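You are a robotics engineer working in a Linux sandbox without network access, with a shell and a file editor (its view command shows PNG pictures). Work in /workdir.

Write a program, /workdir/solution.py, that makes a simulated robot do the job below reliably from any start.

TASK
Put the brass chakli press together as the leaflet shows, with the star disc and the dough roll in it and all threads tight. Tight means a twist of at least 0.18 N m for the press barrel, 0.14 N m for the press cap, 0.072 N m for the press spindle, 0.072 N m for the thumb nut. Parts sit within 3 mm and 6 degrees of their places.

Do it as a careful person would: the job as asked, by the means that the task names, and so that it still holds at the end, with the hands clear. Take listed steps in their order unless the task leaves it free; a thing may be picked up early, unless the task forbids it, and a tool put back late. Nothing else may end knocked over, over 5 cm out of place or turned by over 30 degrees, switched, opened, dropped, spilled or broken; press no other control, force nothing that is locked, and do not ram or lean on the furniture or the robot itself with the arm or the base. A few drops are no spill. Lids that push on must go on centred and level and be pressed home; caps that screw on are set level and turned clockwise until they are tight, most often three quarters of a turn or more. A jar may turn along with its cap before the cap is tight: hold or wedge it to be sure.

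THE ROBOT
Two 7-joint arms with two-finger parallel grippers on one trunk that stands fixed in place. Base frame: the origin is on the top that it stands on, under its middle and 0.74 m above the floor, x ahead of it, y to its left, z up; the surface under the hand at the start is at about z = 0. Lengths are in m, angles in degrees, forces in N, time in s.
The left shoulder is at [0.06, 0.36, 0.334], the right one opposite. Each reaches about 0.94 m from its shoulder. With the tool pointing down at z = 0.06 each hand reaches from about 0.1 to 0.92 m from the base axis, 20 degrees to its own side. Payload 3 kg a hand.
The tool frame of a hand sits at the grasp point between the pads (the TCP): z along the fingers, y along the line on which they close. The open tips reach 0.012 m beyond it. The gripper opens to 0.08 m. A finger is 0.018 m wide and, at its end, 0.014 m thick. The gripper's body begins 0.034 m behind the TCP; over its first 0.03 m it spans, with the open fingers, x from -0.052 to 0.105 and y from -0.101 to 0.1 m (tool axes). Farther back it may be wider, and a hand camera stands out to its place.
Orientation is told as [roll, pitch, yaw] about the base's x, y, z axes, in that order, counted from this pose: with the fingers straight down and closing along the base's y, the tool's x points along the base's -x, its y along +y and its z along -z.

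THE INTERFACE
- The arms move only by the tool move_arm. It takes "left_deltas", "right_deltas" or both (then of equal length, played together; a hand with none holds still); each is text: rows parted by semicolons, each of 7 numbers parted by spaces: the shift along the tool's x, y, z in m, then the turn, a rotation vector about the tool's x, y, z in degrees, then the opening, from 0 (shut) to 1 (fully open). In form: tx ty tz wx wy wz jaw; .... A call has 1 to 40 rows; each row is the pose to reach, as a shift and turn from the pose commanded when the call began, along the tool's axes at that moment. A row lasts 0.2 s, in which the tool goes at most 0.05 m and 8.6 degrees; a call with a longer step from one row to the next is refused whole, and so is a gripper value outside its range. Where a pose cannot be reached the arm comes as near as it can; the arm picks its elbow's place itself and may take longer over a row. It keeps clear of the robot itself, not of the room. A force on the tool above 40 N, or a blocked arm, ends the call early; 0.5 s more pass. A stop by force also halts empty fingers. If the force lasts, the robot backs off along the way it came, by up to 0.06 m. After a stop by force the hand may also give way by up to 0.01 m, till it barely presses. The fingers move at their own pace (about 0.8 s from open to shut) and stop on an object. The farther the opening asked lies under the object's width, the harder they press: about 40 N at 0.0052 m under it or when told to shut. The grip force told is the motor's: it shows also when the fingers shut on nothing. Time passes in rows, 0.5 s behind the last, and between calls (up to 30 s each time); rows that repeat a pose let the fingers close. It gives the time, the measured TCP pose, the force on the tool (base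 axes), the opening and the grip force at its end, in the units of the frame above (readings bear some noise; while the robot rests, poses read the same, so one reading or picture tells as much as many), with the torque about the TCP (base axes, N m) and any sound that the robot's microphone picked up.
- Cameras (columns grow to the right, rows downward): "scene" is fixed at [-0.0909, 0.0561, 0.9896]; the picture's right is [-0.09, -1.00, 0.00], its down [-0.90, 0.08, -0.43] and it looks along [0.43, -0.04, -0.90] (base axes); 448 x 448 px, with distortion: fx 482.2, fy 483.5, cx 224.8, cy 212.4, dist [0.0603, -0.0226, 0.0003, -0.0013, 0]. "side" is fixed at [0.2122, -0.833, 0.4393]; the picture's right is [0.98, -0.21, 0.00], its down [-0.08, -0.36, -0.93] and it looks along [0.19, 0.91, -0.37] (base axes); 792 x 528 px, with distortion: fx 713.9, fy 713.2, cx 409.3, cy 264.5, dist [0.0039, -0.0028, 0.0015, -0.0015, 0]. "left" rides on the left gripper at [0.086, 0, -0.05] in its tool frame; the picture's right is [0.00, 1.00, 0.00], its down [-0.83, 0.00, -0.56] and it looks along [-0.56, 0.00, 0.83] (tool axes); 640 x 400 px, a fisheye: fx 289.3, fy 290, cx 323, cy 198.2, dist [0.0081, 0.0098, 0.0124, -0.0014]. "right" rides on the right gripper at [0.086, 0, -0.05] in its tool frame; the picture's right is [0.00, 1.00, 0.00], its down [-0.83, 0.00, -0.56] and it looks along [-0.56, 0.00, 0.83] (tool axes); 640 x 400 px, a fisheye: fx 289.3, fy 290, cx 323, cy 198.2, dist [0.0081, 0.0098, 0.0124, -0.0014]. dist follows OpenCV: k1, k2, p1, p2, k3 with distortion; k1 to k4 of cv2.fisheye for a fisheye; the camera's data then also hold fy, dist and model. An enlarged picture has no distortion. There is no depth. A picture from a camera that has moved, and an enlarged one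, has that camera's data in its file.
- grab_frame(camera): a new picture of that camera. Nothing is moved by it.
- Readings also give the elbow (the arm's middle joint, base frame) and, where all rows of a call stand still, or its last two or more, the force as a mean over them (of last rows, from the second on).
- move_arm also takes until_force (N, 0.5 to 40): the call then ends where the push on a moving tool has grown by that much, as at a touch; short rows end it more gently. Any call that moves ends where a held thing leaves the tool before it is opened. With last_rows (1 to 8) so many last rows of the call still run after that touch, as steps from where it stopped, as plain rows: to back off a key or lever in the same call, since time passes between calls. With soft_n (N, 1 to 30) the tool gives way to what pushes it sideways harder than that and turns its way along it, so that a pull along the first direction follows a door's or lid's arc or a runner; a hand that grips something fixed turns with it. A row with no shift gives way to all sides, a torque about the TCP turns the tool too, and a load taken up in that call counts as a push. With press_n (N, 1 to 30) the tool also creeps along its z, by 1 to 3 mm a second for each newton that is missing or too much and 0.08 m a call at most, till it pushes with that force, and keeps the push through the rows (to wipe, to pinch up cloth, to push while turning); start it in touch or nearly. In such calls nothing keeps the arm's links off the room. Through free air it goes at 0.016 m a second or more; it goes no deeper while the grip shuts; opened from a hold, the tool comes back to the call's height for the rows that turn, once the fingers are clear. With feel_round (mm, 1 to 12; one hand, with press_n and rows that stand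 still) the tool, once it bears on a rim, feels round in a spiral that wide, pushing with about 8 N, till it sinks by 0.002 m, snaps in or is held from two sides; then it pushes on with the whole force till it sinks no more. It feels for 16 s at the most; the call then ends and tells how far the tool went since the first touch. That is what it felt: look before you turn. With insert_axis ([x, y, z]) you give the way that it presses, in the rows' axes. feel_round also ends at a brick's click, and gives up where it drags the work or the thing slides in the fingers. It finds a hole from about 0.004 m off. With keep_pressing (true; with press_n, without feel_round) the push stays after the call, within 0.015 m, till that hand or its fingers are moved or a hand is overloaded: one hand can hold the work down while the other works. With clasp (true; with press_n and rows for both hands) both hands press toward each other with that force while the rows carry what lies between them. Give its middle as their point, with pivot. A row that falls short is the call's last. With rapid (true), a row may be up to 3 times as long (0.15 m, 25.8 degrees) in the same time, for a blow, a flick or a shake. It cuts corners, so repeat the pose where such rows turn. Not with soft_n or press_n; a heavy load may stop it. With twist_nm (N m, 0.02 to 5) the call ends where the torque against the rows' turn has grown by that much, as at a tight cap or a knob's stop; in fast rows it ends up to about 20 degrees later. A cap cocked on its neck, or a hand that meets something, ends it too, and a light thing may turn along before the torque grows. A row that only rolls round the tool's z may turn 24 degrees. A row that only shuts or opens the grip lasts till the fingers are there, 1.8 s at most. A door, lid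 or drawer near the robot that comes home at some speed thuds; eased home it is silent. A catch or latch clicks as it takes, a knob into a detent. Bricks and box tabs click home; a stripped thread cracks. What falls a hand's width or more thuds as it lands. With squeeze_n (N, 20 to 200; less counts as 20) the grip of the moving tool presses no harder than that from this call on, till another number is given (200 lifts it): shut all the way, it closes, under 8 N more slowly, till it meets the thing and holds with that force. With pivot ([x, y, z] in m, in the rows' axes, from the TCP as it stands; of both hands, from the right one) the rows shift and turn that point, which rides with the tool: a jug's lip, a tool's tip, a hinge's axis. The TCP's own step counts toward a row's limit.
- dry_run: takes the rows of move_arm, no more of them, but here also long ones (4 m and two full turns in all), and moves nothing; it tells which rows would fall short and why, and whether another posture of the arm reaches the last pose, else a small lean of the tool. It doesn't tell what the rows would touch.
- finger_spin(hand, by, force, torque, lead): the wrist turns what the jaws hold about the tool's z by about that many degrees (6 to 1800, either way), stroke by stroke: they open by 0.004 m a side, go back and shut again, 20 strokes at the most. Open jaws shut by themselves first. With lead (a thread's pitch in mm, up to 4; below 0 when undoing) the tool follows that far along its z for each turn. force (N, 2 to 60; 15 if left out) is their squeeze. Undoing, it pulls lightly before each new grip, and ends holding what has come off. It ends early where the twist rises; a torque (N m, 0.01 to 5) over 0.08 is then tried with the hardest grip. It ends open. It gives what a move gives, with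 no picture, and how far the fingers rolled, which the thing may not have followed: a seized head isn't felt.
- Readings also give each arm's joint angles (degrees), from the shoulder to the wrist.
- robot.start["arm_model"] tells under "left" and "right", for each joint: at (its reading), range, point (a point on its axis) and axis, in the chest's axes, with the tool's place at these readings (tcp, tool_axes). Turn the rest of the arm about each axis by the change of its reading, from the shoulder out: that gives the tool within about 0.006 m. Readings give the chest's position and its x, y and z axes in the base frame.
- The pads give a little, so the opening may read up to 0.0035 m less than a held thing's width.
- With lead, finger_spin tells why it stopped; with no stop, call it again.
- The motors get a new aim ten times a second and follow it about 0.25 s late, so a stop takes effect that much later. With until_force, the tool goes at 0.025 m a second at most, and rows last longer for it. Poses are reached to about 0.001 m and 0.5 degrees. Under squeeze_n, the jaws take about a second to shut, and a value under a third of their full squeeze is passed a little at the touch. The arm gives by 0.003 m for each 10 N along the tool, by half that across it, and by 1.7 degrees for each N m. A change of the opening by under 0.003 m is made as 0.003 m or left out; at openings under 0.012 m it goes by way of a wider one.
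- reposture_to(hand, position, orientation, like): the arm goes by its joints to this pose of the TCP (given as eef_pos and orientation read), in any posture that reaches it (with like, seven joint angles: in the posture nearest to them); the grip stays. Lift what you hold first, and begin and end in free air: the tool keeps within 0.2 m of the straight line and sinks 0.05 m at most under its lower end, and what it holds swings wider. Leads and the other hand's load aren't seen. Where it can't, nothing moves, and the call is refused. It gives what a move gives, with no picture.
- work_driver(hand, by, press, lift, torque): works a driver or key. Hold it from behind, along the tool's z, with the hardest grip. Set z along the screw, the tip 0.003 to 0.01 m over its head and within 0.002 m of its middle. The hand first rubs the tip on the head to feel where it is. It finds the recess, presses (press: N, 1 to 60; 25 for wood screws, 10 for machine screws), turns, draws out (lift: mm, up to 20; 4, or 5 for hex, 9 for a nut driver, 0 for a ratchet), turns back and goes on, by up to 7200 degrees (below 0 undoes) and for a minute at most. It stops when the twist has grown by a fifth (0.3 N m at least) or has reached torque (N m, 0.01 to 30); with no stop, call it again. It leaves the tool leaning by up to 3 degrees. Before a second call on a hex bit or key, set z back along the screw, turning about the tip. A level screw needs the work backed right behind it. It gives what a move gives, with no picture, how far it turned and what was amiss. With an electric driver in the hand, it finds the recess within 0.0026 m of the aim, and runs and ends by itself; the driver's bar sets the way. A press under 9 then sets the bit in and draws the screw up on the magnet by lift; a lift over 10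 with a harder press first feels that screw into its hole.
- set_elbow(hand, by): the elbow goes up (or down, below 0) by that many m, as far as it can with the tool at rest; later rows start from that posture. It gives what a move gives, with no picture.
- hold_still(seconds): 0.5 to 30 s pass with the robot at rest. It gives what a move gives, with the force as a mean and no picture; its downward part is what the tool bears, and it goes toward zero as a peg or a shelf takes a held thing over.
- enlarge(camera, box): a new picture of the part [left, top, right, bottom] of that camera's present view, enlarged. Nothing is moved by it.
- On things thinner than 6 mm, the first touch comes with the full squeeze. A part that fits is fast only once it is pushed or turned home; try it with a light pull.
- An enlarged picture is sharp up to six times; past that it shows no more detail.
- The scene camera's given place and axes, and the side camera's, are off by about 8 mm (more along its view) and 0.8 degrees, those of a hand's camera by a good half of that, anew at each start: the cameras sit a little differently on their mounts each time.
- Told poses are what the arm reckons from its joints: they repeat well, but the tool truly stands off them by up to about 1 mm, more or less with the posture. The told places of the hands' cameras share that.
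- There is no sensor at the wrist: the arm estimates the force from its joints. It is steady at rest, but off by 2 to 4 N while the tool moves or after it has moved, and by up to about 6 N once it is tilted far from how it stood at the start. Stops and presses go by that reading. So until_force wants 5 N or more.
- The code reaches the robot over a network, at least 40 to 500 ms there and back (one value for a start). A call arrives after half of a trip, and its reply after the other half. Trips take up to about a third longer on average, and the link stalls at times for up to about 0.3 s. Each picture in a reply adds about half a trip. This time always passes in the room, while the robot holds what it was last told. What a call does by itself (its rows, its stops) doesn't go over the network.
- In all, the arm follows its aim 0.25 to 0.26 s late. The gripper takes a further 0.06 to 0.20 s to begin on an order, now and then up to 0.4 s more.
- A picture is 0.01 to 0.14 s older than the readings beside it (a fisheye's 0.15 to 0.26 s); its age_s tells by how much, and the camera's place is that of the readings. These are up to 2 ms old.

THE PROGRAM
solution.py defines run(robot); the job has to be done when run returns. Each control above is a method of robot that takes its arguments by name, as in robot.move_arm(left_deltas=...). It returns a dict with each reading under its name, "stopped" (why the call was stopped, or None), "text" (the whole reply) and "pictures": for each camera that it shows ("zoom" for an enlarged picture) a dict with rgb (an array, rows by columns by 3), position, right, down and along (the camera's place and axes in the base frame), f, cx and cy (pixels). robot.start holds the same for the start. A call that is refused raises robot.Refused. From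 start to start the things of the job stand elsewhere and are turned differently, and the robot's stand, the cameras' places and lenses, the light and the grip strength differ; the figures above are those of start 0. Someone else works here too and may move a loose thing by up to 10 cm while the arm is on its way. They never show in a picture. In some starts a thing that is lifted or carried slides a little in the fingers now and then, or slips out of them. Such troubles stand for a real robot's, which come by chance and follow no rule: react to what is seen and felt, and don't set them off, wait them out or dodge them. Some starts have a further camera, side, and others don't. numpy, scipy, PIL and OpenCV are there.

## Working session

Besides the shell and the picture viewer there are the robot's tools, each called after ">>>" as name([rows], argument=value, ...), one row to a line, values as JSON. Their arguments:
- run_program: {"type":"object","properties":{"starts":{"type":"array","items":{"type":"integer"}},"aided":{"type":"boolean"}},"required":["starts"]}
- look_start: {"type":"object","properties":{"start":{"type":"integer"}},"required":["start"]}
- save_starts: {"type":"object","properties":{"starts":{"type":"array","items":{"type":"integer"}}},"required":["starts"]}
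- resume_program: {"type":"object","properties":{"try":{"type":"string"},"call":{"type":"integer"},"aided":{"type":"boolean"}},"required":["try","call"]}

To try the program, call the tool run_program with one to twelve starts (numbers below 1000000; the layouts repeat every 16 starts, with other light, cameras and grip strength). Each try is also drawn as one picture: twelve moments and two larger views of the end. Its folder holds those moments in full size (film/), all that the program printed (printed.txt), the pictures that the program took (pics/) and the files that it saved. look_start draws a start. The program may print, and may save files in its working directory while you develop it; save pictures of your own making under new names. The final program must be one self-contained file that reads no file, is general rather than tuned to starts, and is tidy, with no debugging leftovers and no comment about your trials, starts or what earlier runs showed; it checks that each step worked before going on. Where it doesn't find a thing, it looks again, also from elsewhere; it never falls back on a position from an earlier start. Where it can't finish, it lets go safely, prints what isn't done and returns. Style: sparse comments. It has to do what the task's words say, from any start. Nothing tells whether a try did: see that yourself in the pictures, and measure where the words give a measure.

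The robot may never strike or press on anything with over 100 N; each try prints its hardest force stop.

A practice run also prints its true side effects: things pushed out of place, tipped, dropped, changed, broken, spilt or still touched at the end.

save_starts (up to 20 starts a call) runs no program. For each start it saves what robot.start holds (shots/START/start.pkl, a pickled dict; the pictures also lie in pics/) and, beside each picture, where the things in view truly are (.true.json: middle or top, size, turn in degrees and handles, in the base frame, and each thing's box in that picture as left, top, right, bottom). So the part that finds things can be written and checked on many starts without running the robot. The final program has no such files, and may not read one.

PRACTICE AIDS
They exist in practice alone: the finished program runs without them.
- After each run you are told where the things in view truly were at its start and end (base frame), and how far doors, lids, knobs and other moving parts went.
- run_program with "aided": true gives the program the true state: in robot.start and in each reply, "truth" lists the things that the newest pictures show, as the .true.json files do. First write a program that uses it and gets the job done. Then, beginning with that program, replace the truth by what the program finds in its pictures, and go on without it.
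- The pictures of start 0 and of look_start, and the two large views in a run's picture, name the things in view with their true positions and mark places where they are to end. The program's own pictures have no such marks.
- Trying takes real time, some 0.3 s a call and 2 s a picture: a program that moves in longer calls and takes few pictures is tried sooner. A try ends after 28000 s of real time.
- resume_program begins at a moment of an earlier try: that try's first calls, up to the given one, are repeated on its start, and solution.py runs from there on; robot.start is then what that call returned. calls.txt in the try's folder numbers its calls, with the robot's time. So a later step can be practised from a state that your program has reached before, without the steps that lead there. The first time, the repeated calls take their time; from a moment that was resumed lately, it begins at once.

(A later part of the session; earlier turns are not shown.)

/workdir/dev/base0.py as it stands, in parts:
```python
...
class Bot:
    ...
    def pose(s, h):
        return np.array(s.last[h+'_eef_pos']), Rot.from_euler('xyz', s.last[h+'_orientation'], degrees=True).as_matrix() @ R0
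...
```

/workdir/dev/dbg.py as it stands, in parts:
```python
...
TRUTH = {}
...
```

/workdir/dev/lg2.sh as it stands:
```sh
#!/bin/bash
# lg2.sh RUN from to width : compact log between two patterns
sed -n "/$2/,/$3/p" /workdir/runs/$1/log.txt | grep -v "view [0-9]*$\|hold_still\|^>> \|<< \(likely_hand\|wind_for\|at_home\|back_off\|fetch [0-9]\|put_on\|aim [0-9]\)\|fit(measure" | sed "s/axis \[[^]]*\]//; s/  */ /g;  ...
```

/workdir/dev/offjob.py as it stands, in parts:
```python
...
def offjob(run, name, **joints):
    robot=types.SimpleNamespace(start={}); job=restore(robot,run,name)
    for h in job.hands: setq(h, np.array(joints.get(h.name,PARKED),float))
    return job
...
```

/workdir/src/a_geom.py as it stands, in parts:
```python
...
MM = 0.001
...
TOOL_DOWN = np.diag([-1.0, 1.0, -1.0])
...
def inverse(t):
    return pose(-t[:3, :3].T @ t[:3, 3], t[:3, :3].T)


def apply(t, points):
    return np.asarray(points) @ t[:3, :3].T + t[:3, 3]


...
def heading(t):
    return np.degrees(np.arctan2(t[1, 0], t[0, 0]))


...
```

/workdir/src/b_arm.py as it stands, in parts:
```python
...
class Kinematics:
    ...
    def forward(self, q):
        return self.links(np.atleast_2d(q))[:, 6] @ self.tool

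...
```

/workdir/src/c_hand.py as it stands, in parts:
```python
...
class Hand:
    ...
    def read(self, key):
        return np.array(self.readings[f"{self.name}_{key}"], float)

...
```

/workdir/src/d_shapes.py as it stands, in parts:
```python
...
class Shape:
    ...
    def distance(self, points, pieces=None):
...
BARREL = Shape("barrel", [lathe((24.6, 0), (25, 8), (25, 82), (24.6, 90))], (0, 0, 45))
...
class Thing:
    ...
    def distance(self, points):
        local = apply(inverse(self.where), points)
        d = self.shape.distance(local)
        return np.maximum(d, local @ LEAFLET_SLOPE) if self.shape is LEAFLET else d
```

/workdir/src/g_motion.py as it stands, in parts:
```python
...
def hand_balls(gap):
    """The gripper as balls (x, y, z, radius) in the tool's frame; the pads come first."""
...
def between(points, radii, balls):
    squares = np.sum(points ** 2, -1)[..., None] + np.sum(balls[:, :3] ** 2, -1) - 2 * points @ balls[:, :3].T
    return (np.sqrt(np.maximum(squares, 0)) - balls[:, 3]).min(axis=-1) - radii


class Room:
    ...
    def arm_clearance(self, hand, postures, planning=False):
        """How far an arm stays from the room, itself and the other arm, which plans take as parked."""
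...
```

```bash
cd /workdir && dev/lg2.sh 053_start9 "CHECKPOINT spindle" "CHECKPOINT crank" 210 | grep -v "reposture\|uf8 -> .*g0.[012] $\|^ \(spare\|thumb\)\|survey\|locate_press\|search_press" | sed 's/^TRUTH.*| crank \([^|]*\)|.*/TRUTH crank \1/' | head -90
```

```text
CHECKPOINT spindle call 768 t 1163.2
TRUTH crank [306, -337] t88 z[-2, 21] 
<< plan_pick 1.3s crank foot [ 333.7 -311.6 9.7] lean 87.0 head -173.4 q 0.72 | pick left cost 7.2 around 270 slant 75 open 34
 #769 1 rows to 0 0 0 0 0 0 1 -> l t1165.7 p[0.2828, 0.0319, 0.2607] o[-0.1, -0.3, 140.2] F[-1.0, -0.4, -1.7] gap0.0800 g0.0 
<< inspect 1.0s crank foot [ 333.3 -311.4 9.4] lean 86.3 head -173.2 q 0.75
<< plan_pick 2.4s crank foot [ 333.3 -311.4 9.4] lean 86.3 head -173.2 q 0.75 | pick left cost 5.3 around 270 slant 85 open 34
 #776 1 rows to 0 0 0 0 0 0 0.42 -> l t1178.7 p[0.3061, -0.3217, 0.0918] o[-0.2, -0.1, 100.0] F[-1.0, -0.3, -1.4] gap0.0336 g0.1 
 fit(pick_up) crank foot [ 333.5 -311.2 9.6] lean 86.3 head -173.2 q 0.76
 fit(pick_up) crank foot [ 333.4 -311.4 9.6] lean 86.3 head -173.2 q 0.75
 #783 1 rows to 0 0 0 0 0 0 0 -> l t1187.2 p[0.277, -0.3485, 0.0188] o[-0.9, -1.4, 97.1] F[-1.3, -0.1, -0.3] gap0.0178 g25.1 
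 #785 3 rows to -0.0003 -0.0002 -0.012 0 0 0 0 -> l t1189.5 p[0.277, -0.3487, 0.0306] o[-0.8, -1.4, 97.1] F[-1.8, -0.1, -2.2] gap0.0178 g24.8 
 #786 REFUSED the crank slipped out of the hand like 0 now l t1190.6 p[0.277, -0.3486, 0.0733] o[-0.9, -1.3, 97.1] F[-0.6, -0.9, -1.0] gap0.0000 g17.2 STOP in row 3 (left hand): the held thing left the tool; cm
<< pick_up TROUBLE the crank slipped out of the hand
<< fetch TROUBLE the crank slipped out of the hand
TRUTH crank [305, -337] t88 z[11, 33] 
 #787 1 rows to 0 0 0 0 0 0 0.15 -> l t1191.7 p[0.2769, -0.3483, 0.073] o[-0.9, -1.4, 97.1] F[-1.2, -0.5, -1.8] gap0.0120 g0.0 
 #788 4 rows to 0 -0 -0.06 0 0 0 0.15 -> l t1193.1 p[0.2765, -0.3494, 0.1335] o[-0.9, -1.4, 97.1] F[-0.9, -1.6, -1.7] gap0.0120 g0.1 
<< take_stock 5.0s spare disc foot [364.8 315.7 23.1] lean 2.1 head -0.0 q 1.00
 crank foot [ 331.4 -318.1 9.8] lean 87.9 head -172.5 q 0.83
<< recover 7.1s 
<< plan_pick 1.3s crank foot [ 331.4 -318.1 9.8] lean 87.9 head -172.5 q 0.83 | pick left cost 7.1 around 270 slant 85 open 34
 #809 1 rows to 0 0 0 0 0 0 1 -> l t1229.1 p[0.2609, 0.2864, 0.672] o[0.0, -0.1, -65.0] F[0.0, -1.6, -0.8] gap0.0800 g0.1 
<< inspect 0.7s crank foot [ 331.4 -317.8 9.6] lean 87.2 head -172.5 q 0.85
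<< plan_pick 1.2s crank foot [ 331.4 -317.8 9.6] lean 87.2 head -172.5 q 0.85 | pick left cost 8.0 around 270 slant 80 open 26
 #818 1 rows to 0 0 0 0 0 0 0.32 -> l t1246.3 p[0.3045, -0.3286, 0.0914] o[-0.1, 0.2, 139.8] F[-1.7, -0.5, -0.5] gap0.0258 g0.0 
 fit(pick_up) crank foot [ 331.1 -317.6 9.6] lean 87.2 head -172.7 q 0.75
 fit(pick_up) crank foot [ 331.3 -317.8 9.6] lean 87.1 head -172.5 q 0.81
 #825 1 rows to 0 0 0 0 0 0 0 -> l t1255.8 p[0.2758, -0.3564, 0.0178] o[-1.6, -7.0, 97.7] F[-1.8, -1.8, 2.0] gap0.0178 g24.8 
 #827 3 rows to -0.0014 -0.0003 -0.0119 0 0 0 0 -> l t1258.2 p[0.2751, -0.3565, 0.0298] o[-1.6, -6.9, 97.7] F[-2.7, -0.2, -2.0] gap0.0178 g24.5 
 #828 REFUSED the crank slipped out of the hand like 0 now l t1259.2 p[0.2762, -0.3573, 0.0734] o[-1.7, -6.8, 97.8] F[-0.9, 0.2, -0.6] gap0.0000 g19.7 STOP in row 3 (left hand): the held thing left the tool; cm
<< pick_up TROUBLE the crank slipped out of the hand
<< fetch TROUBLE the crank slipped out of the hand
TRUTH crank [303, -344] t88 z[10, 33] 
 #829 1 rows to 0 0 0 0 0 0 0.15 -> l t1260.3 p[0.2764, -0.3572, 0.0732] o[-1.6, -6.9, 97.7] F[-2.2, 0.1, 0.2] gap0.0120 g0.1 
 #830 5 rows to 0 -0 -0.06 0 0 0 0.15 -> l t1261.9 p[0.2759, -0.3646, 0.1331] o[-1.6, -6.9, 97.8] F[-1.0, 0.0, -0.7] gap0.0120 g0.1 
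<< take_stock 8.7s spare disc foot [364.4 316. 23.2] lean 2.0 head -0.0 q 1.00
 crank foot [ 336.9 -325.5 10.1] lean 88.0 head -170.1 q 0.77
<< recover 11.2s 
<< plan_pick 1.3s crank foot [ 336.9 -325.5 10.1] lean 88.0 head -170.1 q 0.77 | pick left cost 7.9 around 270 slant 85 open 26
 #851 1 rows to 0 0 0 0 0 0 1 -> l t1303.0 p[0.2609, 0.2859, 0.6724] o[0.1, 0.1, -65.1] F[-2.1, -0.8, -0.8] gap0.0800 g0.0 
<< inspect 1.1s crank foot [ 336.6 -325.9 9.7] lean 87.4 head -170.3 q 0.89
<< plan_pick 2.6s crank foot [ 336.6 -325.9 9.7] lean 87.4 head -170.3 q 0.89 | pick right cost 8.6 around 90 slant -40 open 26
 #860 1 rows to 0 0 0 0 0 0 1 -> r t1321.4 p[0.2613, -0.2867, 0.6719] o[-0.1, 0.1, 65.0] F[-0.4, 1.7, -2.9] gap0.0800 g0.0 
<< inspect 2.3s crank foot [ 336.9 -325.9 10.2] lean 87.7 head -170.3 q 0.81
<< plan_pick 2.1s crank foot [ 336.9 -325.9 10.2] lean 87.7 head -170.3 q 0.81 | pick right cost 8.7 around 90 slant -40 open 26
 #869 1 rows to 0 0 0 0 0 0 0.32 -> r t1339.8 p[0.3604, -0.2775, 0.2075] o[-21.7, 10.4, -36.4] F[0.8, 0.8, -2.4] gap0.0258 g0.0 
<< pick_up TROUBLE no clear way for the right arm
<< fetch TROUBLE no clear way for the right arm
TRUTH crank [311, -352] t88 z[-2, 21] 
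 #870 1 rows to 0 0 0 0 0 0 0.47 -> r t1343.4 p[0.3604, -0.2775, 0.2074] o[-21.7, 10.4, -36.4] F[0.7, 0.8, -2.4] gap0.0378 g0.1 
 #871 4 rows to 0 -0 -0.06 0 0 0 0.47 -> r t1344.8 p[0.3814, -0.2657, 0.2625] o[-21.7, 10.4, -36.3] F[-1.8, 3.0, -5.1] gap0.0378 g0.1 
<< take_stock 7.1s crank foot [ 337.1 -326.1 9.8] lean 87.4 head -170.1 q 0.94
<< recover 10.3s 
<< plan_pick 1.7s crank foot [ 337.1 -326.1 9.8] lean 87.4 head -170.1 q 0.94 | pick left cost 8.3 around 270 slant 80 open 34
 #891 1 rows to 0 0 0 0 0 0 1 -> l t1385.3 p[0.2621, 0.0947, 0.4293] o[-12.2, 4.6, 116.7] F[-0.7, -2.0, -2.5] gap0.0800 g0.1 
<< inspect 0.9s crank foot [ 336.7 -325.9 9.4] lean 86.0 head -170.2 q 0.87
<< plan_pick 2.6s crank foot [ 336.7 -325.9 9.4] lean 86.0 head -170.2 q 0.87 | pick left cost 7.7 around 270 slant 80 open 34
 #898 1 rows to 0 0 0 0 0 0 0.42 -> l t1402.5 p[0.3105, -0.3377, 0.0913] o[0.0, 0.1, -99.9] F[-0.6, -0.1, -1.6] gap0.0332 g0.1 
 fit(pick_up) crank foot [ 336.7 -325.8 9.5] lean 85.9 head -170.4 q 0.75
 fit(pick_up) crank foot [ 336.7 -325.9 9.5] lean 85.8 head -170.2 q 0.84
 #905 1 rows to 0 0 0 0 0 0 0 -> l t1414.8 p[0.2825, -0.3662, 0.0159] o[-1.5, -6.0, 99.8] F[0.0, -2.0, 1.1] gap0.0182 g25.5 
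 #907 3 rows to -0.0013 -0.0003 -0.0119 0 0 0 0 -> l t1417.1 p[0.2826, -0.3663, 0.0285] o[-1.5, -5.9, 99.8] F[-1.7, -0.3, -1.3] gap0.0182 g24.6 
 #908 4 rows to -0.006 -0.0015 -0.0577 0 0 0 0 -> l t1418.6 p[0.2817, -0.3662, 0.0862] o[-1.5, -5.9, 99.8] F[-0.5, -1.6, -3.6] gap0.0182 g25.0 
<< pick_up 0.3s 
<< measure_load 0.1s crank foot [-31.7 -61.2 13.1] lean 100.2 head 92.2 q 0.67
 #913 8 rows to -0.0321 -0.0005 0.0153 0.36 -0.26 -2.45 0 uf6 -> l t1428.7 p[0.3053, -0.1125, 0.0567] o[4.7, 64.8, -24.5] F[-2.7, -3.6, 1.7] gap0.0182 g24.3 
 #914 3 rows to -0.0052 0.0001 0.0028 -0.07 -0.06 0.1 0 uf6 -> l t1430.0 p[0.3056, -0.1122, 0.051] o[4.7, 64.8, -24.5] F[-0.8, -3.6, 0.4] gap0.0182 g25.3 
 #915 3 rows to -0.0026 -0.0001 0.0019 -0.07 -0.06 0.1 0 uf6 -> l t1431.2 p[0.3044, -0.1118, 0.0473] o[4.7, 64.8, -24.5] F[-2.3, -2.5, 1.3] gap0.0182 g24.9 
 #916 1 rows to 0 0 0 0 0 0 0.4 -> l t1432.2 p[0.3048, -0.1119, 0.0475] o[4.6, 64.8, -24.5] F[-1.6, -1.9, 3.5] gap0.0322 g0.1 
 #917 4 rows to 0 0 -0.05 0 0 0 0.4 -> l t1433.6 p[0.3437, -0.1341, 0.0688] o[4.5, 64.6, -24.6] F[-1.6, -2.5, 1.5] gap0.0322 g0.1 
<< let_down 0.0s 
<< set_down 0.3s 
<< plan_pick 0.1s crank foot [ 275.4 -164.2 8. ] lean 0.0 head 60.1 q 0.67 | pick left cost 6.2 around 0 slant 0 open 36
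 #918 1 rows to 0 0 0 0 0 0 1 -> l t1435.0 p[0.3437, -0.1343, 0.0695] o[4.5, 64.6, -24.6] F[-1.6, -1.9, 1.6] gap0.0800 g0.1 
 fit(inspect) crank foot [ 277.8 -165.2 8.2] lean 0.0 head 60.6 q 0.84
<< inspect 1.0s crank foot [ 277.8 -165.2 8.2] lean 0.0 head 60.6 q 0.82
<< plan_pick 0.1s crank foot [ 277.8 -165.2 8.2] lean 0.0 head 60.6 q 0.82 | pick left cost 6.4 around 0 slant 0 open 36
 #925 1 rows to 0 0 0 0 0 0 0.45 -> l t1446.3 p[0.2898, -0.1399, 0.121] o[0.0, -0.1, 140.2] F[-2.1, -1.0, -1.3] gap0.0364 g0.0 
 fit(pick_up) crank foot [ 277.7 -165.2 8.2] lean 0.1 head 60.5 q 0.90
 fit(pick_up) crank foot [ 277.7 -165.2 8.2] lean 0.0 head 60.6 q 0.86
 #932 1 rows to 0 0 0 0 0 0 0 -> l t1456.2 p[0.2779, -0.1649, 0.0226] o[0.1, 0.1, 60.7] F[-0.9, -1.9, 0.2] gap0.0186 g25.7 
 #933 2 rows to 0 0 -0.012 0 0 0 0 -> l t1457.2 p[0.2778, -0.165, 0.0346] o[0.1, 0.1, 60.6] F[-1.3, -0.7, -2.3] gap0.0186 g24.6 
 #934 REFUSED the crank slipped out of the hand like 0 now l t1458.5 p[0.2779, -0.1647, 0.0911] o[0.1, 0.1, 60.6] F[-0.5, -0.3, -2.0] gap0.0000 g17.7 STOP in row 4 (left hand): the held thing left the tool; cmd
<< pick_up TROUBLE the crank slipped out of the hand
<< fetch TROUBLE the crank slipped out of the hand
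TRUTH crank [292, -140] t0 z[20, 63] 
 #935 1 rows to 0 0 0 0 0 0 0.15 -> l t1459.5 p[0.2778, -0.1647, 0.0911] o[0.2, 0.1, 60.7] F[-0.3, -0.5, -2.1] gap0.0120 g0.1 
 #936 5 rows to -0 0 -0.06 0 0 0 0.15 -> l t1461.2 p[0.278, -0.1646, 0.1514] o[0.1, 0.1, 60.7] F[-1.5, -0.5, -1.0] gap0.0120 g0.0 
<< take_stock 7.4s spare disc foot [364.7 316. 23.1] lean 2.0 head -0.0 q 1.00
 crank foot [ 268.7 -183.8 6.9] lean 5.0 head 59.9 q 0.78
```

```bash
cd /workdir && dev/lg2.sh 053_start4 "CHECKPOINT crank" ">> set_on" 190 | grep -v "reposture\|uf[68] -> .*g[0-9.]* $\|^ \(spare\)\|survey\|locate_press\|search_press\|fit(\|1 rows to 0 0 0 0 0 0 [01]\.\|rows to 0 0 0 0 0 0 1 \|rows to [-0-9. ]* -> .*g[0-9.]* $\|let_down\|set_down 0\|pick_up 0" | sed 's/^TRUTH.*| thumb nut \([^|]*\)|.*/TRUTH nut \1/' | head -70
```

```text
CHECKPOINT crank call 618 t 920.9
TRUTH ring [288, 21] t0 z[0, 14] | star disc [288, 22] t0 z[3, 5] | dough roll [288, 22] t0 z[5, 55] | piston [288, 20] t0 z[55, 88] | crank [317, 29] t4 z[166, 214] | barrel [288, 21] t0 z[
<< inspect 1.3s thumb nut foot [394.4 -56.4 11.4] lean 87.9 head -89.1 q 0.97
<< plan_pick 3.3s thumb nut foot [394.4 -56.4 11.4] lean 87.9 head -89.1 q 0.97 | pick right cost 4.3 around 90 slant 0 open 33
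<< inspect 1.6s thumb nut foot [395.4 -56.3 12.1] lean 90.2 head 92.1 q 0.97
<< plan_pick 3.2s thumb nut foot [395.4 -56.3 12.1] lean 90.2 head 92.1 q 0.97 | pick right cost 3.3 around 90 slant 0 open 33
<< measure_load 0.1s thumb nut foot [-0.3 -8.6 12.8] lean 90.4 head -62.1 q 0.92
<< inspect 1.0s thumb nut foot [ 369.9 -109.4 19.8] lean 89.8 head -87.7 q 0.92
<< plan_pick 1.7s thumb nut foot [ 369.9 -109.4 19.8] lean 89.8 head -87.7 q 0.92 | pick right cost 7.3 around 0 slant 75 open 39
<< inspect 1.0s thumb nut foot [ 370.5 -108.9 19.4] lean 90.7 head 92.0 q 0.79
<< plan_pick 1.7s thumb nut foot [ 370.5 -108.9 19.4] lean 90.7 head 92.0 q 0.79 | pick right cost 6.6 around 0 slant 75 open 39
<< measure_load 0.1s thumb nut foot [-12.5 0. 13.5] lean 105.4 head 179.3 q 0.61
<< inspect 0.9s thumb nut foot [ 308.4 -108. 12.1] lean 64.2 head -144.9 q 0.78
<< plan_pick 1.7s thumb nut foot [ 308.4 -108. 12.1] lean 64.2 head -144.9 q 0.78 | pick left cost 5.2 around 0 slant 65 open 39
<< measure_load 0.1s thumb nut foot [-9.2 -0. 12.4] lean 114.3 head -178.8 q 0.81
<< inspect 1.3s thumb nut foot [289.2 -99.1 19.2] lean 86.8 head 82.6 q 0.82
<< plan_pick 2.6s thumb nut foot [289.2 -99.1 19.2] lean 86.8 head 82.6 q 0.82 | pick left cost 4.2 around 0 slant 60 open 39
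<< measure_load 0.1s thumb nut foot [-9.5 0.4 14.9] lean 119.5 head -179.8 q 0.63
<< inspect 1.4s thumb nut foot [285.1 -98.3 16. ] lean 81.3 head 152.8 q 0.78
<< plan_pick 3.1s thumb nut foot [285.1 -98.3 16. ] lean 81.3 head 152.8 q 0.78 | pick left cost 3.1 around 0 slant 55 open 39
<< measure_load 0.1s thumb nut foot [-19.6 0.2 23.2] lean 125.0 head -180.0 q 0.30
<< fetch TROUBLE the thumb nut will not stand upright
TRUTH ring [288, 21] t0 z[0, 14] | star disc [288, 22] t0 z[3, 5] | dough roll [288, 22] t0 z[5, 55] | piston [288, 20] t0 z[55, 88] | crank [317, 29] t4 z[166, 214] | barrel [288, 21] t0 z[
<< take_stock 2.5s spare disc foot [364.8 175. 22.2] lean 1.0 head 0.0 q 1.00
 thumb nut foot [285.8 -93.6 19.3] lean 95.3 head -96.2 q 0.87
<< recover 8.1s 
<< inspect 1.4s thumb nut foot [284.4 -93.8 19.7] lean 87.6 head 86.9 q 0.90
<< plan_pick 2.2s thumb nut foot [284.4 -93.8 19.7] lean 87.6 head 86.9 q 0.90 | pick left cost 4.5 around 0 slant 60 open 39
<< measure_load 0.1s thumb nut foot [-8.5 0.1 13.8] lean 118.7 head 180.0 q 0.58
<< inspect 1.4s thumb nut foot [290.8 -99.4 7.8] lean 14.7 head 98.7 q 0.77
<< plan_pick 0.2s thumb nut foot [290.8 -99.4 7.8] lean 14.7 head 98.7 q 0.77 | pick left cost 3.5 around 0 slant 0 open 39
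<< measure_load 0.2s thumb nut foot [-0.3 -0.4 14.5] lean 179.0 head 179.6 q 0.38
<< measure_load TROUBLE the thumb nut is not in the hand as it was
<< come_down TROUBLE the thumb nut is not in the hand as it was
TRUTH ring [288, 21] t0 z[0, 14] | star disc [288, 22] t0 z[3, 5] | dough roll [288, 22] t0 z[5, 55] | piston [288, 20] t0 z[55, 88] | crank [317, 29] t4 z[166, 214] | barrel [288, 21] t0 z[
<< put_away 0.7s 
<< take_stock 2.5s spare disc foot [364.9 175.1 22.1] lean 0.6 head 0.0 q 1.00
 thumb nut foot [247.9 -98.8 24.8] lean 165.4 head -131.1 q 0.90
<< recover 7.4s 
<< inspect 1.3s thumb nut foot [ 245.6 -100.7 8.5] lean 0.0 head -0.0 q 0.86
<< plan_pick 0.3s thumb nut foot [ 245.6 -100.7 8.5] lean 0.0 head -0.0 q 0.86 | pick left cost 3.1 around 315 slant 0 open 39
<< measure_load 0.2s thumb nut foot [ 0.3 -0.1 14.5] lean 179.4 head 135.0 q 1.00
<< measure_load 0.1s thumb nut foot [-0.2 -0.1 14.7] lean 178.7 head 135.0 q 0.47
<< come_down 0.2s 
```

```bash
cd /workdir && dev/lg2.sh 053_start11 "CHECKPOINT star" ">> aim" 230 | grep -v "^ \(spare\|thumb\|cap\|crank\|piston\|dough\|spindle\)\|survey\|locate_press\|search_press\|fit(" | sed 's/^TRUTH.*| barrel \([^|]*\)|.*/TRUTH barrel \1/' | head -70;  grep -n "passed its limit" runs/053_start11/log.txt | grep "#" | cut -c1-400
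```

```text
CHECKPOINT star call 108 t 176.9
TRUTH barrel [404, -268] t90 z[-2, 52] 
<< plan_pick 1.0s barrel foot [ 405. -223. 24.] lean 89.9 head 88.8 q 0.78 | pick right cost 4.8 around 165 slant -50 open 58
 #109 1 rows to 0 0 0 0 0 0 1 -> r t179.1 p[0.2347, -0.0203, 0.0835] o[0.1, 0.0, 19.9] F[-1.6, 0.6, -0.6] gap0.0799 g0.2 
 #110 reposture_to -> r t181.9 p[0.4045, -0.268, 0.1191] o[0.0, 0.1, 40.1] F[-1.8, 2.4, 1.2] gap0.0799 g0.0 
 #113 reposture_to -> r t187.0 p[0.4046, -0.268, 0.1189] o[-0.2, -0.1, -59.9] F[-0.4, 0.7, -0.8] gap0.0799 g0.0 
<< inspect 0.5s barrel foot [ 403.5 -313.1 24.8] lean 90.1 head 89.0 q 0.71
<< plan_pick 4.7s barrel foot [ 403.5 -313.1 24.8] lean 90.1 head 89.0 q 0.71 | pick right cost 4.0 around 15 slant 130 open 66
 #116 1 rows to 0 0 0 0 0 0 0.82 -> r t195.1 p[0.4045, -0.268, 0.1188] o[-0.2, -0.1, -59.8] F[-0.4, 0.7, -0.8] gap0.0660 g0.0 
 #117 reposture_to -> r t197.3 p[0.4141, -0.3358, 0.1869] o[-19.0, 38.4, -103.2] F[-2.6, 1.9, 0.1] gap0.0660 g0.0 
 #118 reposture_to -> r t198.9 p[0.4146, -0.3358, 0.0672] o[-19.0, 38.5, -103.1] F[-2.3, -1.3, 1.7] gap0.0660 g0.2 
 #121 9 rows to -0.0001 -0.0003 0.0411 0.06 -0.02 0.01 0.82 uf8 -> r t203.4 p[0.4059, -0.3094, 0.0364] o[-19.0, 38.4, -103.1] F[-1.0, 0.5, 0.4] gap0.0660 g0.0 
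 #122 3 rows to 0.0003 0.0004 0.0056 0.06 -0.02 0.01 0.82 uf8 -> r t204.8 p[0.4066, -0.3054, 0.0324] o[-19.6, 38.3, -103.5] F[-0.5, -0.4, -1.4] gap0.0660 g0.0 
 #123 3 rows to -0.0003 -0.001 0.0032 -0.29 -0.03 -0.32 0.82 uf8 -> r t206.2 p[0.4035, -0.3042, 0.0299] o[-19.0, 38.4, -103.1] F[1.8, 1.1, 1.0] gap0.0660 g0.0 
 #124 1 rows to 0 0 0 0 0 0 0 -> r t208.1 p[0.4044, -0.3042, 0.03] o[-18.9, 38.4, -103.1] F[-0.2, 1.5, 0.0] gap0.0490 g32.7 
 #125 3 rows to 0.0075 -0.0031 -0.0089 0 0 0 0 -> r t209.5 p[0.4039, -0.3039, 0.042] o[-18.9, 38.3, -103.1] F[-0.4, -0.8, -1.1] gap0.0490 g32.7 
 #126 4 rows to 0.036 -0.0147 -0.0431 0 0 0 0 -> r t211.1 p[0.4043, -0.3033, 0.1002] o[-19.0, 38.2, -103.1] F[-1.1, 0.3, -2.5] gap0.0490 g32.7 
<< pick_up 0.4s 
 #127 reposture_to -> r t212.5 p[0.4035, -0.3038, 0.1494] o[-18.9, 38.3, -103.1] F[-2.1, 0.0, -2.9] gap0.0490 g32.9 
 #128 reposture_to -> r t213.8 p[0.3928, -0.2774, 0.1394] o[-18.7, 38.3, -88.3] F[-1.1, 0.4, -2.4] gap0.0490 g32.7 STOP (right hand): the force on the tool passed its limit at 40 N ; cmd is now 
<< set_down TROUBLE the right arm was stopped: stopped (right hand): the force on the tool passed its limit at 40 N ; the commanded pose is now the measured one
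<< fetch TROUBLE the right arm was stopped: stopped (right hand): the force on the tool passed its limit at 40 N ; the commanded pose is now the measured one
TRUTH barrel [383, -243] t90 z[108, 161] 
 #129 4 rows to 0.0372 -0.0151 -0.0446 0 0 0 0 -> r t215.4 p[0.3922, -0.2777, 0.1997] o[-18.7, 38.2, -88.4] F[-1.0, 1.3, -2.1] gap0.0490 g33.5 
 #130 reposture_to -> r t217.8 p[0.3255, -0.1795, 0.0882] o[-18.9, 38.3, -13.1] F[-1.4, 1.1, -1.5] gap0.0490 g32.5 
 #131 9 rows to -0.0255 0.0105 0.0297 0.09 0.04 0.12 0 uf6 -> r t220.4 p[0.3258, -0.1792, 0.0482] o[-19.0, 38.2, -13.1] F[-2.6, 1.3, -0.4] gap0.0490 g33.0 
 #132 4 rows to -0.0043 0.0016 0.0047 -0.01 0.13 0.08 0 uf6 -> r t222.0 p[0.3259, -0.1793, 0.0411] o[-19.5, 38.3, -13.5] F[-1.3, 1.6, -2.6] gap0.0490 g32.8 
 #133 2 rows to -0.0017 0.0006 0.0017 -0.26 -0.07 -0.18 0 uf6 -> r t223.2 p[0.3267, -0.1794, 0.0385] o[-19.5, 38.4, -13.5] F[-2.1, 3.1, -0.5] gap0.0490 g32.9 
 #134 1 rows to 0 0 0 0 0 0 0.79 -> r t224.4 p[0.3268, -0.1795, 0.0386] o[-18.8, 38.4, -13.1] F[-1.8, 3.1, 1.6] gap0.0629 g0.1 
 #135 4 rows to 0 0 -0.05 0 0 0 0.79 -> r t226.0 p[0.3592, -0.1699, 0.0754] o[-18.8, 38.4, -13.0] F[-1.9, 0.8, -0.2] gap0.0629 g0.1 
<< let_down 0.0s 
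<< put_away 0.6s 
 #136 reposture_to -> r t229.3 p[0.3473, -0.3387, 0.3717] o[14.5, 3.1, 64.0] F[0.0, 1.3, -0.3] gap0.0629 g0.0 
 #139 reposture_to -> r t233.6 p[0.4193, -0.1888, 0.3994] o[11.9, 3.5, 152.9] F[-0.8, 1.0, 2.1] gap0.0629 g0.0 
 #142 reposture_to -> r t241.5 p[0.3267, -0.1063, 0.3769] o[-11.4, 2.8, -62.8] F[-0.9, 0.6, -1.1] gap0.0629 g0.1 
 #145 reposture_to -> r t247.7 p[0.2613, -0.2866, 0.672] o[0.1, 0.1, 64.9] F[-1.2, 0.1, 0.6] gap0.0629 g0.1 
 #146 reposture_to -> l t249.8 p[0.3658, 0.3547, 0.3742] o[-17.2, 2.5, -65.3] F[0.4, 1.1, 0.7] gap0.0799 g0.1 
 #149 reposture_to -> l t254.0 p[0.4196, 0.1936, 0.377] o[-12.0, 1.8, -152.7] F[-0.9, 0.5, -0.7] gap0.0799 g0.1 
 #152 reposture_to -> l t257.6 p[0.2549, 0.0774, 0.391] o[-20.6, 10.3, 144.0] F[-0.6, -0.2, 0.6] gap0.0799 g0.0 
<< take_stock 12.9s barrel foot [ 245.4 -176.7 32.5] lean 90.1 head -1.0 q 0.91
<< recover 15.4s 
<< plan_pick 1.9s barrel foot [ 245.4 -176.7 32.5] lean 90.1 head -1.0 q 0.91 | pick right cost 0.6 around 180 slant -55 open 66
 #155 1 rows to 0 0 0 0 0 0 1 -> r t276.7 p[0.2614, -0.2864, 0.6718] o[0.1, 0.1, 64.8] F[-0.6, 0.6, 0.5] gap0.0799 g0.0 
 #156 reposture_to -> l t281.3 p[0.261, 0.2871, 0.6724] o[0.1, 0.1, -64.9] F[-0.2, 0.1, 0.5] gap0.0799 g0.0 
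 #157 reposture_to -> r t283.6 p[0.3513, -0.183, 0.2374] o[16.5, 5.4, 97.1] F[-1.2, 0.1, 0.2] gap0.0799 g0.0 
 #160 reposture_to -> r t289.2 p[0.2851, -0.1115, 0.2356] o[-18.3, 6.6, -2.1] F[-0.7, -0.7, 2.0] gap0.0799 g0.1 
<< inspect 1.5s barrel foot [ 335.4 -178.5 32.6] lean 90.0 head 178.7 q 0.66
<< plan_pick 1.5s barrel foot [ 335.4 -178.5 32.6] lean 90.0 head 178.7 q 0.66 | pick left cost 1.9 around 180 slant -55 open 66
 #163 1 rows to 0 0 0 0 0 0 1 -> l t293.6 p[0.2611, 0.2869, 0.6723] o[0.1, 0.2, -65.0] F[-0.9, 0.4, 0.6] gap0.0799 g0.1 
 #164 reposture_to -> r t296.9 p[0.2611, -0.2864, 0.6725] o[-0.2, -0.1, 64.9] F[0.2, 0.9, 0.2] gap0.0799 g0.0 
 #165 reposture_to -> l t298.9 p[0.4375, 0.027, 0.4519] o[2.2, 7.9, -109.1] F[-0.5, 0.0, 1.2] gap0.0799 g0.1 
 #166 reposture_to -> l t300.9 p[0.2907, -0.1778, 0.1276] o[0.0, 0.2, -160.2] F[-0.5, 0.6, 1.1] gap0.0799 g0.0 
 #169 reposture_to -> l t305.8 p[0.2905, -0.1776, 0.1273] o[-0.2, -0.1, 99.9] F[0.4, -0.8, 0.5] gap0.0799 g0.1 
<< inspect 0.4s barrel foot [ 335.5 -178.1 33.4] lean 90.0 head -1.0 q 0.84
<< plan_pick 1.7s barrel foot [ 335.5 -178.1 33.4] lean 90.0 head -1.0 q 0.84 | pick left cost 1.8 around 180 slant -55 open 66
 #172 1 rows to 0 0 0 0 0 0 0.82 -> l t310.7 p[0.2902, -0.1778, 0.1274] o[-0.2, -0.1, 100.0] F[0.5, -1.2, 0.2] gap0.0660 g0.1 
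 #173 reposture_to -> l t314.8 p[0.2329, -0.1763, 0.075] o[-0.1, 35.0, 178.9] F[0.0, 1.4, 1.1] gap0.0660 g0.1 
 #176 9 rows to -0.0003 0.0001 0.0412 -0.19 -0.02 -0.27 0.82 uf8 -> l t319.4 p[0.2564, -0.1773, 0.0405] o[0.4, 35.0, 179.2] F[-0.6, -0.2, 0.7] gap0.0660 g0.1 
 #177 3 rows to 0.0001 -0.0004 0.0056 0.08 -0.02 0.05 0.82 uf8 -> l t320.8 p[0.2593, -0.1769, 0.036] o[0.4, 35.0, 179.2] F[-0.5, -0.6, 0.4] gap0.0660 g0.1 
 #178 3 rows to 0.0004 -0.0001 0.0033 0.08 -0.02 0.05 0.82 uf8 -> l t322.2 p[0.2614, -0.1768, 0.0338] o[0.5, 35.0, 179.2] F[-1.6, -0.1, 0.6] gap0.0660 g0.0 
 #179 1 rows to 0 0 0 0 0 0 0 -> l t323.9 p[0.2613, -0.1769, 0.0338] o[0.3, 35.0, 179.1] F[-1.6, 0.2, 0.8] gap0.0493 g32.7 
 #180 2 rows to 0.0069 0.0001 -0.0098 0 0 0 0 -> l t325.1 p[0.2619, -0.1763, 0.0456] o[0.3, 34.9, 179.1] F[-0.6, 0.4, -1.6] gap0.0493 g32.7 
 #181 4 rows to 0.0332 0.0003 -0.0476 0 0 0 0 -> l t326.7 p[0.2618, -0.1764, 0.1035] o[0.2, 34.9, 179.1] F[0.6, -1.2, -1.0] gap0.0493 g33.0 
<< pick_up 0.2s 
 #182 reposture_to -> l t328.3 p[0.2626, -0.1762, 0.2237] o[0.0, 35.0, 179.1] F[-1.1, 0.6, -2.0] gap0.0493 g33.3 
 #183 reposture_to -> l t331.5 p[0.2898, -0.1602, 0.1316] o[0.0, -54.9, -150.1] F[1.2, 0.6, -0.1] gap0.0493 g32.9 
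<< measure_load 0.1s barrel foot [59.7 -0.1 44.3] lean 126.2 head 0.0 q 0.78
 #186 8 rows to 0.0327 0 0.0224 -0.13 0.98 -0 0 uf6 -> l t335.8 p[0.2908, -0.1595, 0.0925] o[0.2, -53.8, -149.8] F[0.6, 0.0, 2.1] gap0.0493 g32.9 
 #187 4 rows to 0.0051 0 0.0041 0.31 -0.02 0.17 0 uf6 -> l t337.4 p[0.2907, -0.1595, 0.0856] o[0.2, -53.8, -150.3] F[1.2, 1.9, 0.5] gap0.0493 g32.4 
 #188 2 rows to 0.0019 0.0001 0.0019 -0.09 -0.02 -0.12 0 uf6 -> l t338.6 p[0.2894, -0.1603, 0.0831] o[0.2, -53.8, -150.3] F[1.7, -0.5, -0.3] gap0.0493 g32.9 
225:   #128 reposture_to   -> r t213.8 p[0.3928, -0.2774, 0.1394] o[-18.7, 38.3, -88.3] F[-1.1, 0.4, -2.4] Tz-0.14 gap0.0490 g32.7 q[-7, 1, 6, 151, 41, 60, 49] STOP (right hand): the force on the tool passed its limit at 40 N (the readings are from after the stop); cmd is now  
```

```bash
cd /workdir && cat dev/offjob.py | head -40; grep -n "^TRUTH" runs/053_start11/log.txt | head -3 | cut -c1-700; sed -n 220,226p runs/053_start11/log.txt | cut -c1-260; ls runs/053_start11/film | head -20
```

```text
exec(open('/workdir/dev/off.py').read())
import os; os.chdir('/tmp')
exec(open('/workdir/dev/dbg.py').read().replace("def desc(t)","def desc_(t)"))
def offjob(run, name, **joints):
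    robot=types.SimpleNamespace(start={}); job=restore(robot,run,name)
    for h in job.hands: setq(h, np.array(joints.get(h.name,PARKED),float))
    return job
def setq(h,q):
    T=h.arm.forward(q)[0]; h.readings.update({h.name+'_joint angles':q,h.name+'_eef_pos':T[:3,3],h.name+'_orientation':Rotation.from_matrix(T[:3,:3]@TOOL_DOWN).as_euler('xyz',degrees=True),h.name+'_finger_gap':h.opening})
def views_of(run,job,nums):
    V,H=load(run,nums,hands={h.name:h for h in job.hands}); return V
def show(ims,cols=2,size=800): mont(ims,'/workdir/dev/v.png',cols,size,1.0)
97:TRUTH ring [235, -20] t0 z[0, 14] | star disc [315, 195] t0 z[22, 24] | dough roll [237, 372] t94 z[-9, 49] | piston [139, 222] t23 z[-3, 50] | crank [251, -318] t0 z[8, 51] | barrel [404, -268] t90 z[-2, 52] | cap [154, -234] t0 z[8, 35] | spindle [310, -300] t0 z[8, 110] | thumb nut [158, -167] t0 z[8, 25] | sieve disc [315, 125] t0 z[22, 24] | ribbon disc [315, 265] t0 z[22, 24]
189:TRUTH ring [235, -22] t0 z[0, 14] | star disc [236, -21] t0 z[3, 5] | dough roll [237, 372] t94 z[-9, 49] | piston [139, 222] t23 z[-3, 50] | crank [251, -318] t0 z[8, 51] | barrel [404, -268] t90 z[-2, 52] | cap [154, -234] t0 z[8, 35] | spindle [310, -300] t0 z[8, 110] | thumb nut [158, -167] t0 z[8, 25] | sieve disc [315, 125] t0 z[22, 24] | ribbon disc [315, 265] t0 z[22, 24]
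229:TRUTH ring [235, -22] t0 z[0, 14] | star disc [236, -21] t0 z[3, 5] | dough roll [237, 372] t94 z[-9, 49] | piston [139, 222] t23 z[-3, 50] | crank [251, -318] t0 z[8, 51] | barrel [383, -243] t90 z[108, 161] | cap [154, -234] t0 z[8, 35] | spindle [310, -300] t0 z[8, 110] | thumb nut [158, -167] t0 z[8, 25] | sieve disc [315, 125] t0 z[22, 24] | ribbon disc [315, 265] t0 z[22, 24]
   #125 move_arm 3 rows to 0.0075 -0.0031 -0.0089 0 0 0 0  -> r t209.5 p[0.4039, -0.3039, 0.042] o[-18.9, 38.3, -103.1] F[-0.4, -0.8, -1.1] Tz-0.05 gap0.0490 g32.7 q[-9, 18, 5, 149, 57, 46, 39]  
   #126 move_arm 4 rows to 0.036 -0.0147 -0.0431 0 0 0 0  -> r t211.1 p[0.4043, -0.3033, 0.1002] o[-19.0, 38.2, -103.1] F[-1.1, 0.3, -2.5] Tz0.03 gap0.0490 g32.7 q[-9, 7, 4, 153, 52, 52, 47]  
<< pick_up 0.4s 
>> set_down right  
   #127 reposture_to   -> r t212.5 p[0.4035, -0.3038, 0.1494] o[-18.9, 38.3, -103.1] F[-2.1, 0.0, -2.9] Tz0.04 gap0.0490 g32.9 q[-9, -2, 3, 154, 47, 58, 54]  
   #128 reposture_to   -> r t213.8 p[0.3928, -0.2774, 0.1394] o[-18.7, 38.3, -88.3] F[-1.1, 0.4, -2.4] Tz-0.14 gap0.0490 g32.7 q[-7, 1, 6, 151, 41, 60, 49] STOP (right hand): the force on the tool passed its limit at 40 N (the readings are from after the stop)
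<< set_down TROUBLE the right arm was stopped: stopped (right hand): the force on the tool passed its limit at 40 N (the readings are from after the stop); the commanded pose is now the measured one
00_0s.png
01_54s.png
02_120s.png
03_195s.png
04_311s.png
05_483s.png
06_738s.png
07_909s.png
08_1121s.png
09_1383s.png
10_1702s.png
11_2076s.png
```

```bash
cd /workdir && cat > /tmp/c1.py <<'EOF'
exec(open('/workdir/dev/offjob.py').read())
job=offjob('053_start11','star'); h=job.hands[1]; r=job.room
for q in ([-9,-2,3,154,47,58,54],[-7,1,6,151,41,60,49],[-6,2,7,150,39,61,47]):
    q=np.array(q,float); T=h.arm.forward(q)[0]; print('tool',T[:3,3])
    balls=hand_balls(0.049); P=apply(T,balls[:,:3])
    L=h.arm.balls(q)[0]
    for t in [r.leaflet,*r.things,*r.stands]:
        d=t.distance(P)-balls[:,3]; d2=t.distance(L)-h.arm.radii
        if min(d.min(),d2.min())<0.05 and t.shape is not BARREL: print('  ',t.shape.name,np.round(d.min()*1000,1),balls[d.argmin()]*1000,'arm',np.round(d2.min()*1000,1),d2.argmin(), t.where[:3,3], heading(t.where))
    print('  solid',between(P,balls[:,3],r.solid).min(), 'arm cl', r.arm_clearance(h,q[None]))
print(TRUTH['chakli press leaflet'])
EOF
python3 /tmp/c1.py; cat src/b_arm.py | sed -n 1,60p
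```

```text
tool [ 0.4015 -0.3012  0.1481]
   leaflet 28.3 [ 11.  84. -55.  18.] arm 87.7 16 [ 0.4287 -0.0707  0.0001] -1.836170383107973
  solid 0.14762595574423415 arm cl [0.0445]
tool [ 0.3969 -0.2766  0.1418]
   leaflet 11.5 [-12.  84. -55.  18.] arm 73.1 16 [ 0.4287 -0.0707  0.0001] -1.836170383107973
  solid 0.1536202358436467 arm cl [0.0731]
tool [ 0.3934 -0.2661  0.14  ]
   leaflet 12.9 [-12.  84. -55.  18.] arm 69.2 16 [ 0.4287 -0.0707  0.0001] -1.836170383107973
  solid 0.15585376362871578 arm cl [0.0692]
{'name': 'chakli press leaflet', 'centre': [0.525, -0.074, 0.133], 'size': [0.42, 0.193, 0.265], 'yaw': -92.0, 'tilt': 0, 'foot_top_z': [0.0, 0.265]}


# ---------------------------------------------------------------- the arm

class Kinematics:
    """One arm, from the model that the robot tells. Works on stacks of postures (degrees)."""

    def __init__(self, model, chest):
        self.zero = np.array(model["at"])
        self.low, self.high = np.array(model["range"]).T
        self.axes = unit(np.array(model["axis"]) @ chest[:3, :3].T)
        self.points = apply(chest, model["point"])
        tool_axes = Rotation.from_matrix(np.array(model["tool_axes"]).T).as_matrix()
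        self.tool = chest @ pose(model["tcp"], tool_axes)
        self.cross = np.array([np.cross(np.eye(3), a) for a in self.axes])
        self.shoulder = self.points[1]
        self.column = np.array([(*self.shoulder[:2], z, 0.078) for z in np.arange(0.0, 0.36, 0.04)])
        self.easy = np.array([0.0, 0.0, 0.0, 125.0, 0.0, 55.0, -45.0])
        self.weights = np.array([0.5, 0.6, 1.0, 0.3, 1.0, 0.6, 0.15])
        self.link_of, self.centres, self.radii = self._link_balls()

    def _link_balls(self):
        shoulder, upper, elbow, wrist = self.points[1:5]
        forearm = self.axes[4] * np.sign(self.axes[4] @ (wrist - elbow))
        balls = [(0, shoulder + s * self.axes[1], 0.055) for s in (-0.075, 0.075)]
        balls += [(2, shoulder + s * (upper - shoulder), 0.065) for s in (0.4, 0.7, 1.0)]
        balls += [(3, elbow + s * self.axes[3], 0.06) for s in (-0.05, 0.05)]
        balls += [(4, wrist - s * forearm, 0.06) for s in (0.38, 0.3, 0.22)]
        balls += [(4, wrist - s * forearm - d * np.sign(shoulder[1]) * self.axes[5], 0.05)
                  for s in (0.14, 0.07, 0.0) for d in (0.0, 0.07)]
        balls += [(5, apply(self.tool, (0, 0, -z)), 0.05) for z in (0.145, 0.19, 0.24)]
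        balls += [(5, (wrist + apply(self.tool, (0, 0, -0.207))) / 2, 0.055)]
        return tuple(np.array(column) for column in zip(*balls))

    def links(self, q):
        moved, out = np.tile(np.eye(4), (len(q), 1, 1)), []
        for k, a in enumerate(np.radians(q - self.zero).T):
            r = (np.eye(3) + np.sin(a)[:, None, None] * self.cross[k]
                 + (1 - np.cos(a))[:, None, None] * (self.cross[k] @ self.cross[k]))
            step = np.zeros_like(moved)
            step[:, :3, :3], step[:, :3, 3], step[:, 3, 3] = r, self.points[k] - r @ self.points[k], 1
            moved = moved @ step
            out.append(moved)
        return np.stack(out, axis=1)

    def forward(self, q):
        return self.links(np.atleast_2d(q))[:, 6] @ self.tool

    def balls(self, q):
        links = self.links(np.atleast_2d(q))[:, self.link_of]
        return np.einsum("nkij,kj->nki", links[..., :3, :3], self.centres) + links[..., :3, 3]

    def margin(self, q):
        return np.minimum(q - self.low, self.high - q)

    def strain(self, q):
        near_limit = np.maximum(0, 1 - self.margin(q) / 25)
        return np.sum(self.weights * ((q - self.easy) / 90) ** 2 + 4 * near_limit ** 2, axis=-1)

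    def solve(self, goals, q, relax=0.0, rounds=12):
```

View /workdir/runs/053_start11/film/03_195s.png

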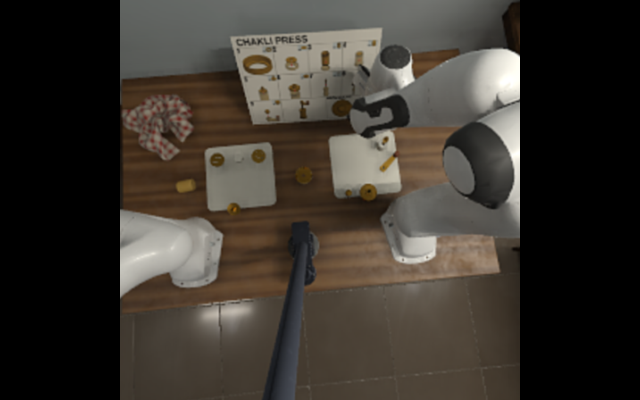

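```bash
cd /workdir && grep -n "^ *12[6-9]\b" runs/053_start11/calls.txt | cut -c1-400; cat > /tmp/c1.py <<'EOF'
exec(open('/workdir/dev/offjob.py').read())
job=offjob('053_start11','star'); h=job.hands[1]; r=job.room
T=pose((0.3928, -0.2774, 0.1394), Rotation.from_euler('xyz',[-18.7, 38.3, -88.3],degrees=True).as_matrix()@TOOL_DOWN)
print(T)
for p in [(0,100,-34),(0,100,-64),(0,-100,-64),(105,0,-50),(-52,0,-64),(-52,100,-64),(105,100,-64),(-52,100,-34),(0,100,-100)]:
    P=apply(T,np.array(p)*MM); print(p,P, r.leaflet.distance(P[None]), apply(inverse(r.leaflet.where),P))
EOF
python3 /tmp/c1.py; sed -n 1,58p src/d_shapes.py
```

```text
126:126 211.1 s move_arm
127:127 212.5 s reposture_to
128:128 213.8 s reposture_to
129:129 215.4 s move_arm
[[-0.0233  0.9409 -0.3379  0.3928]
 [ 0.7844  0.2267  0.5773 -0.2774]
 [ 0.6198 -0.2516 -0.7433  0.1394]
 [ 0.      0.      0.      1.    ]]
(0, 100, -34) [ 0.4984 -0.2744  0.1395] [0.0181] [ 0.0762 -0.2013  0.1394]
(0, 100, -64) [ 0.5085 -0.2917  0.1618] [0.0223] [ 0.0869 -0.2183  0.1617]
(0, -100, -64) [ 0.3203 -0.337   0.2121] [0.2038] [-0.0998 -0.2696  0.212 ]
(105, 0, -50) [ 0.4072 -0.2239  0.2416] [0.1528] [-0.0165 -0.1538  0.2415]
(-52, 0, -64) [ 0.4156 -0.3551  0.1547] [0.0924] [-0.0039 -0.2847  0.1546]
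(-52, 100, -64) [ 0.5097 -0.3325  0.1296] [0.049] [ 0.0894 -0.259   0.1295]
(105, 100, -64) [ 0.5061 -0.2093  0.2269] [0.0639] [ 0.0818 -0.136   0.2268]
(-52, 100, -34) [ 0.4996 -0.3151  0.1073] [0.032] [ 0.0787 -0.242   0.1072]
(0, 100, -100) [ 0.5207 -0.3125  0.1886] [0.0286] [ 0.0997 -0.2386  0.1884]


# ---------------------------------------------------------------- the things

def lathe(*profile, x=0.0, sides=60):
    """A convex turned piece from (radius, height) pairs in mm."""
    a = np.linspace(0, 2 * np.pi, sides, endpoint=False)
    rings = [np.column_stack([x + r * np.cos(a), r * np.sin(a), np.full(sides, z)]) for r, z in profile]
    return np.vstack(rings) * MM, True


def slab(corners, low, high, rounding=0.0):
    a = np.linspace(0, 2 * np.pi, 24 if rounding else 1, endpoint=False)
    rim = (np.array(corners)[:, None] + rounding * np.column_stack([np.cos(a), np.sin(a)])).reshape(-1, 2)
    rim = cv2.convexHull(rim.astype(np.float32))[:, 0]
    return np.vstack([np.column_stack([rim, np.full(len(rim), z)]) for z in (low, high)]) * MM, False


def oblong(x, y):
    return [(x, y), (-x, y), (-x, -y), (x, -y)]


class Shape:
    """A union of convex pieces. Its origin is the middle of its foot and z is its axis.

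    With bright, only so many of the pieces have a colour whose edge can be told.
    """

    def __init__(self, name, pieces, middle, bore=(), tint="brass", turned=True, members=(), bright=None):
        self.name, self.tint, self.turned, self.solids = name, tint, turned, pieces
        self.members, self.bright = (self, *members), bright
        self.pieces = [points for points, _ in pieces]
        self.bore = [points for points, _ in bore]
        self.points = np.vstack(self.pieces)
        self.middle = np.array(middle) * MM
        self.height = self.points[:, 2].max()
        self.reach = norm(self.points - self.middle).max()
        self.blocks = [((p.max(0) + p.min(0)) / 2, (p.max(0) - p.min(0)) / 2, is_round) for p, is_round in pieces]

    def distance(self, points, pieces=None):
        nearest = np.inf
        for centre, half, is_round in self.blocks[:pieces]:
            d = np.abs(points - centre)
            if is_round:
                d, half = np.stack([np.hypot(d[..., 0], d[..., 1]), d[..., 2]], axis=-1), half[1:]
            d = d - half
            nearest = np.minimum(nearest, norm(np.maximum(d, 0)) + np.minimum(d.max(axis=-1), 0))
        return nearest

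    def rests(self):
        """The poses in which it lies still on the plane z = 0, with its middle over the origin."""
        found = []
        tilts = np.arange(0.0, 360.0, 1.0)
        heights = np.array([-apply(turn(EX, t), self.points - self.middle)[:, 2].min() for t in tilts])
        for k, tilt in enumerate(tilts):
            around = heights[np.arange(k - 8, k + 9) % len(tilts)]
            if heights[k] <= around.min() and min(around[0], around[-1]) > heights[k] + 0.05 * MM:
                if tilt <= 180 or not self.turned:
```

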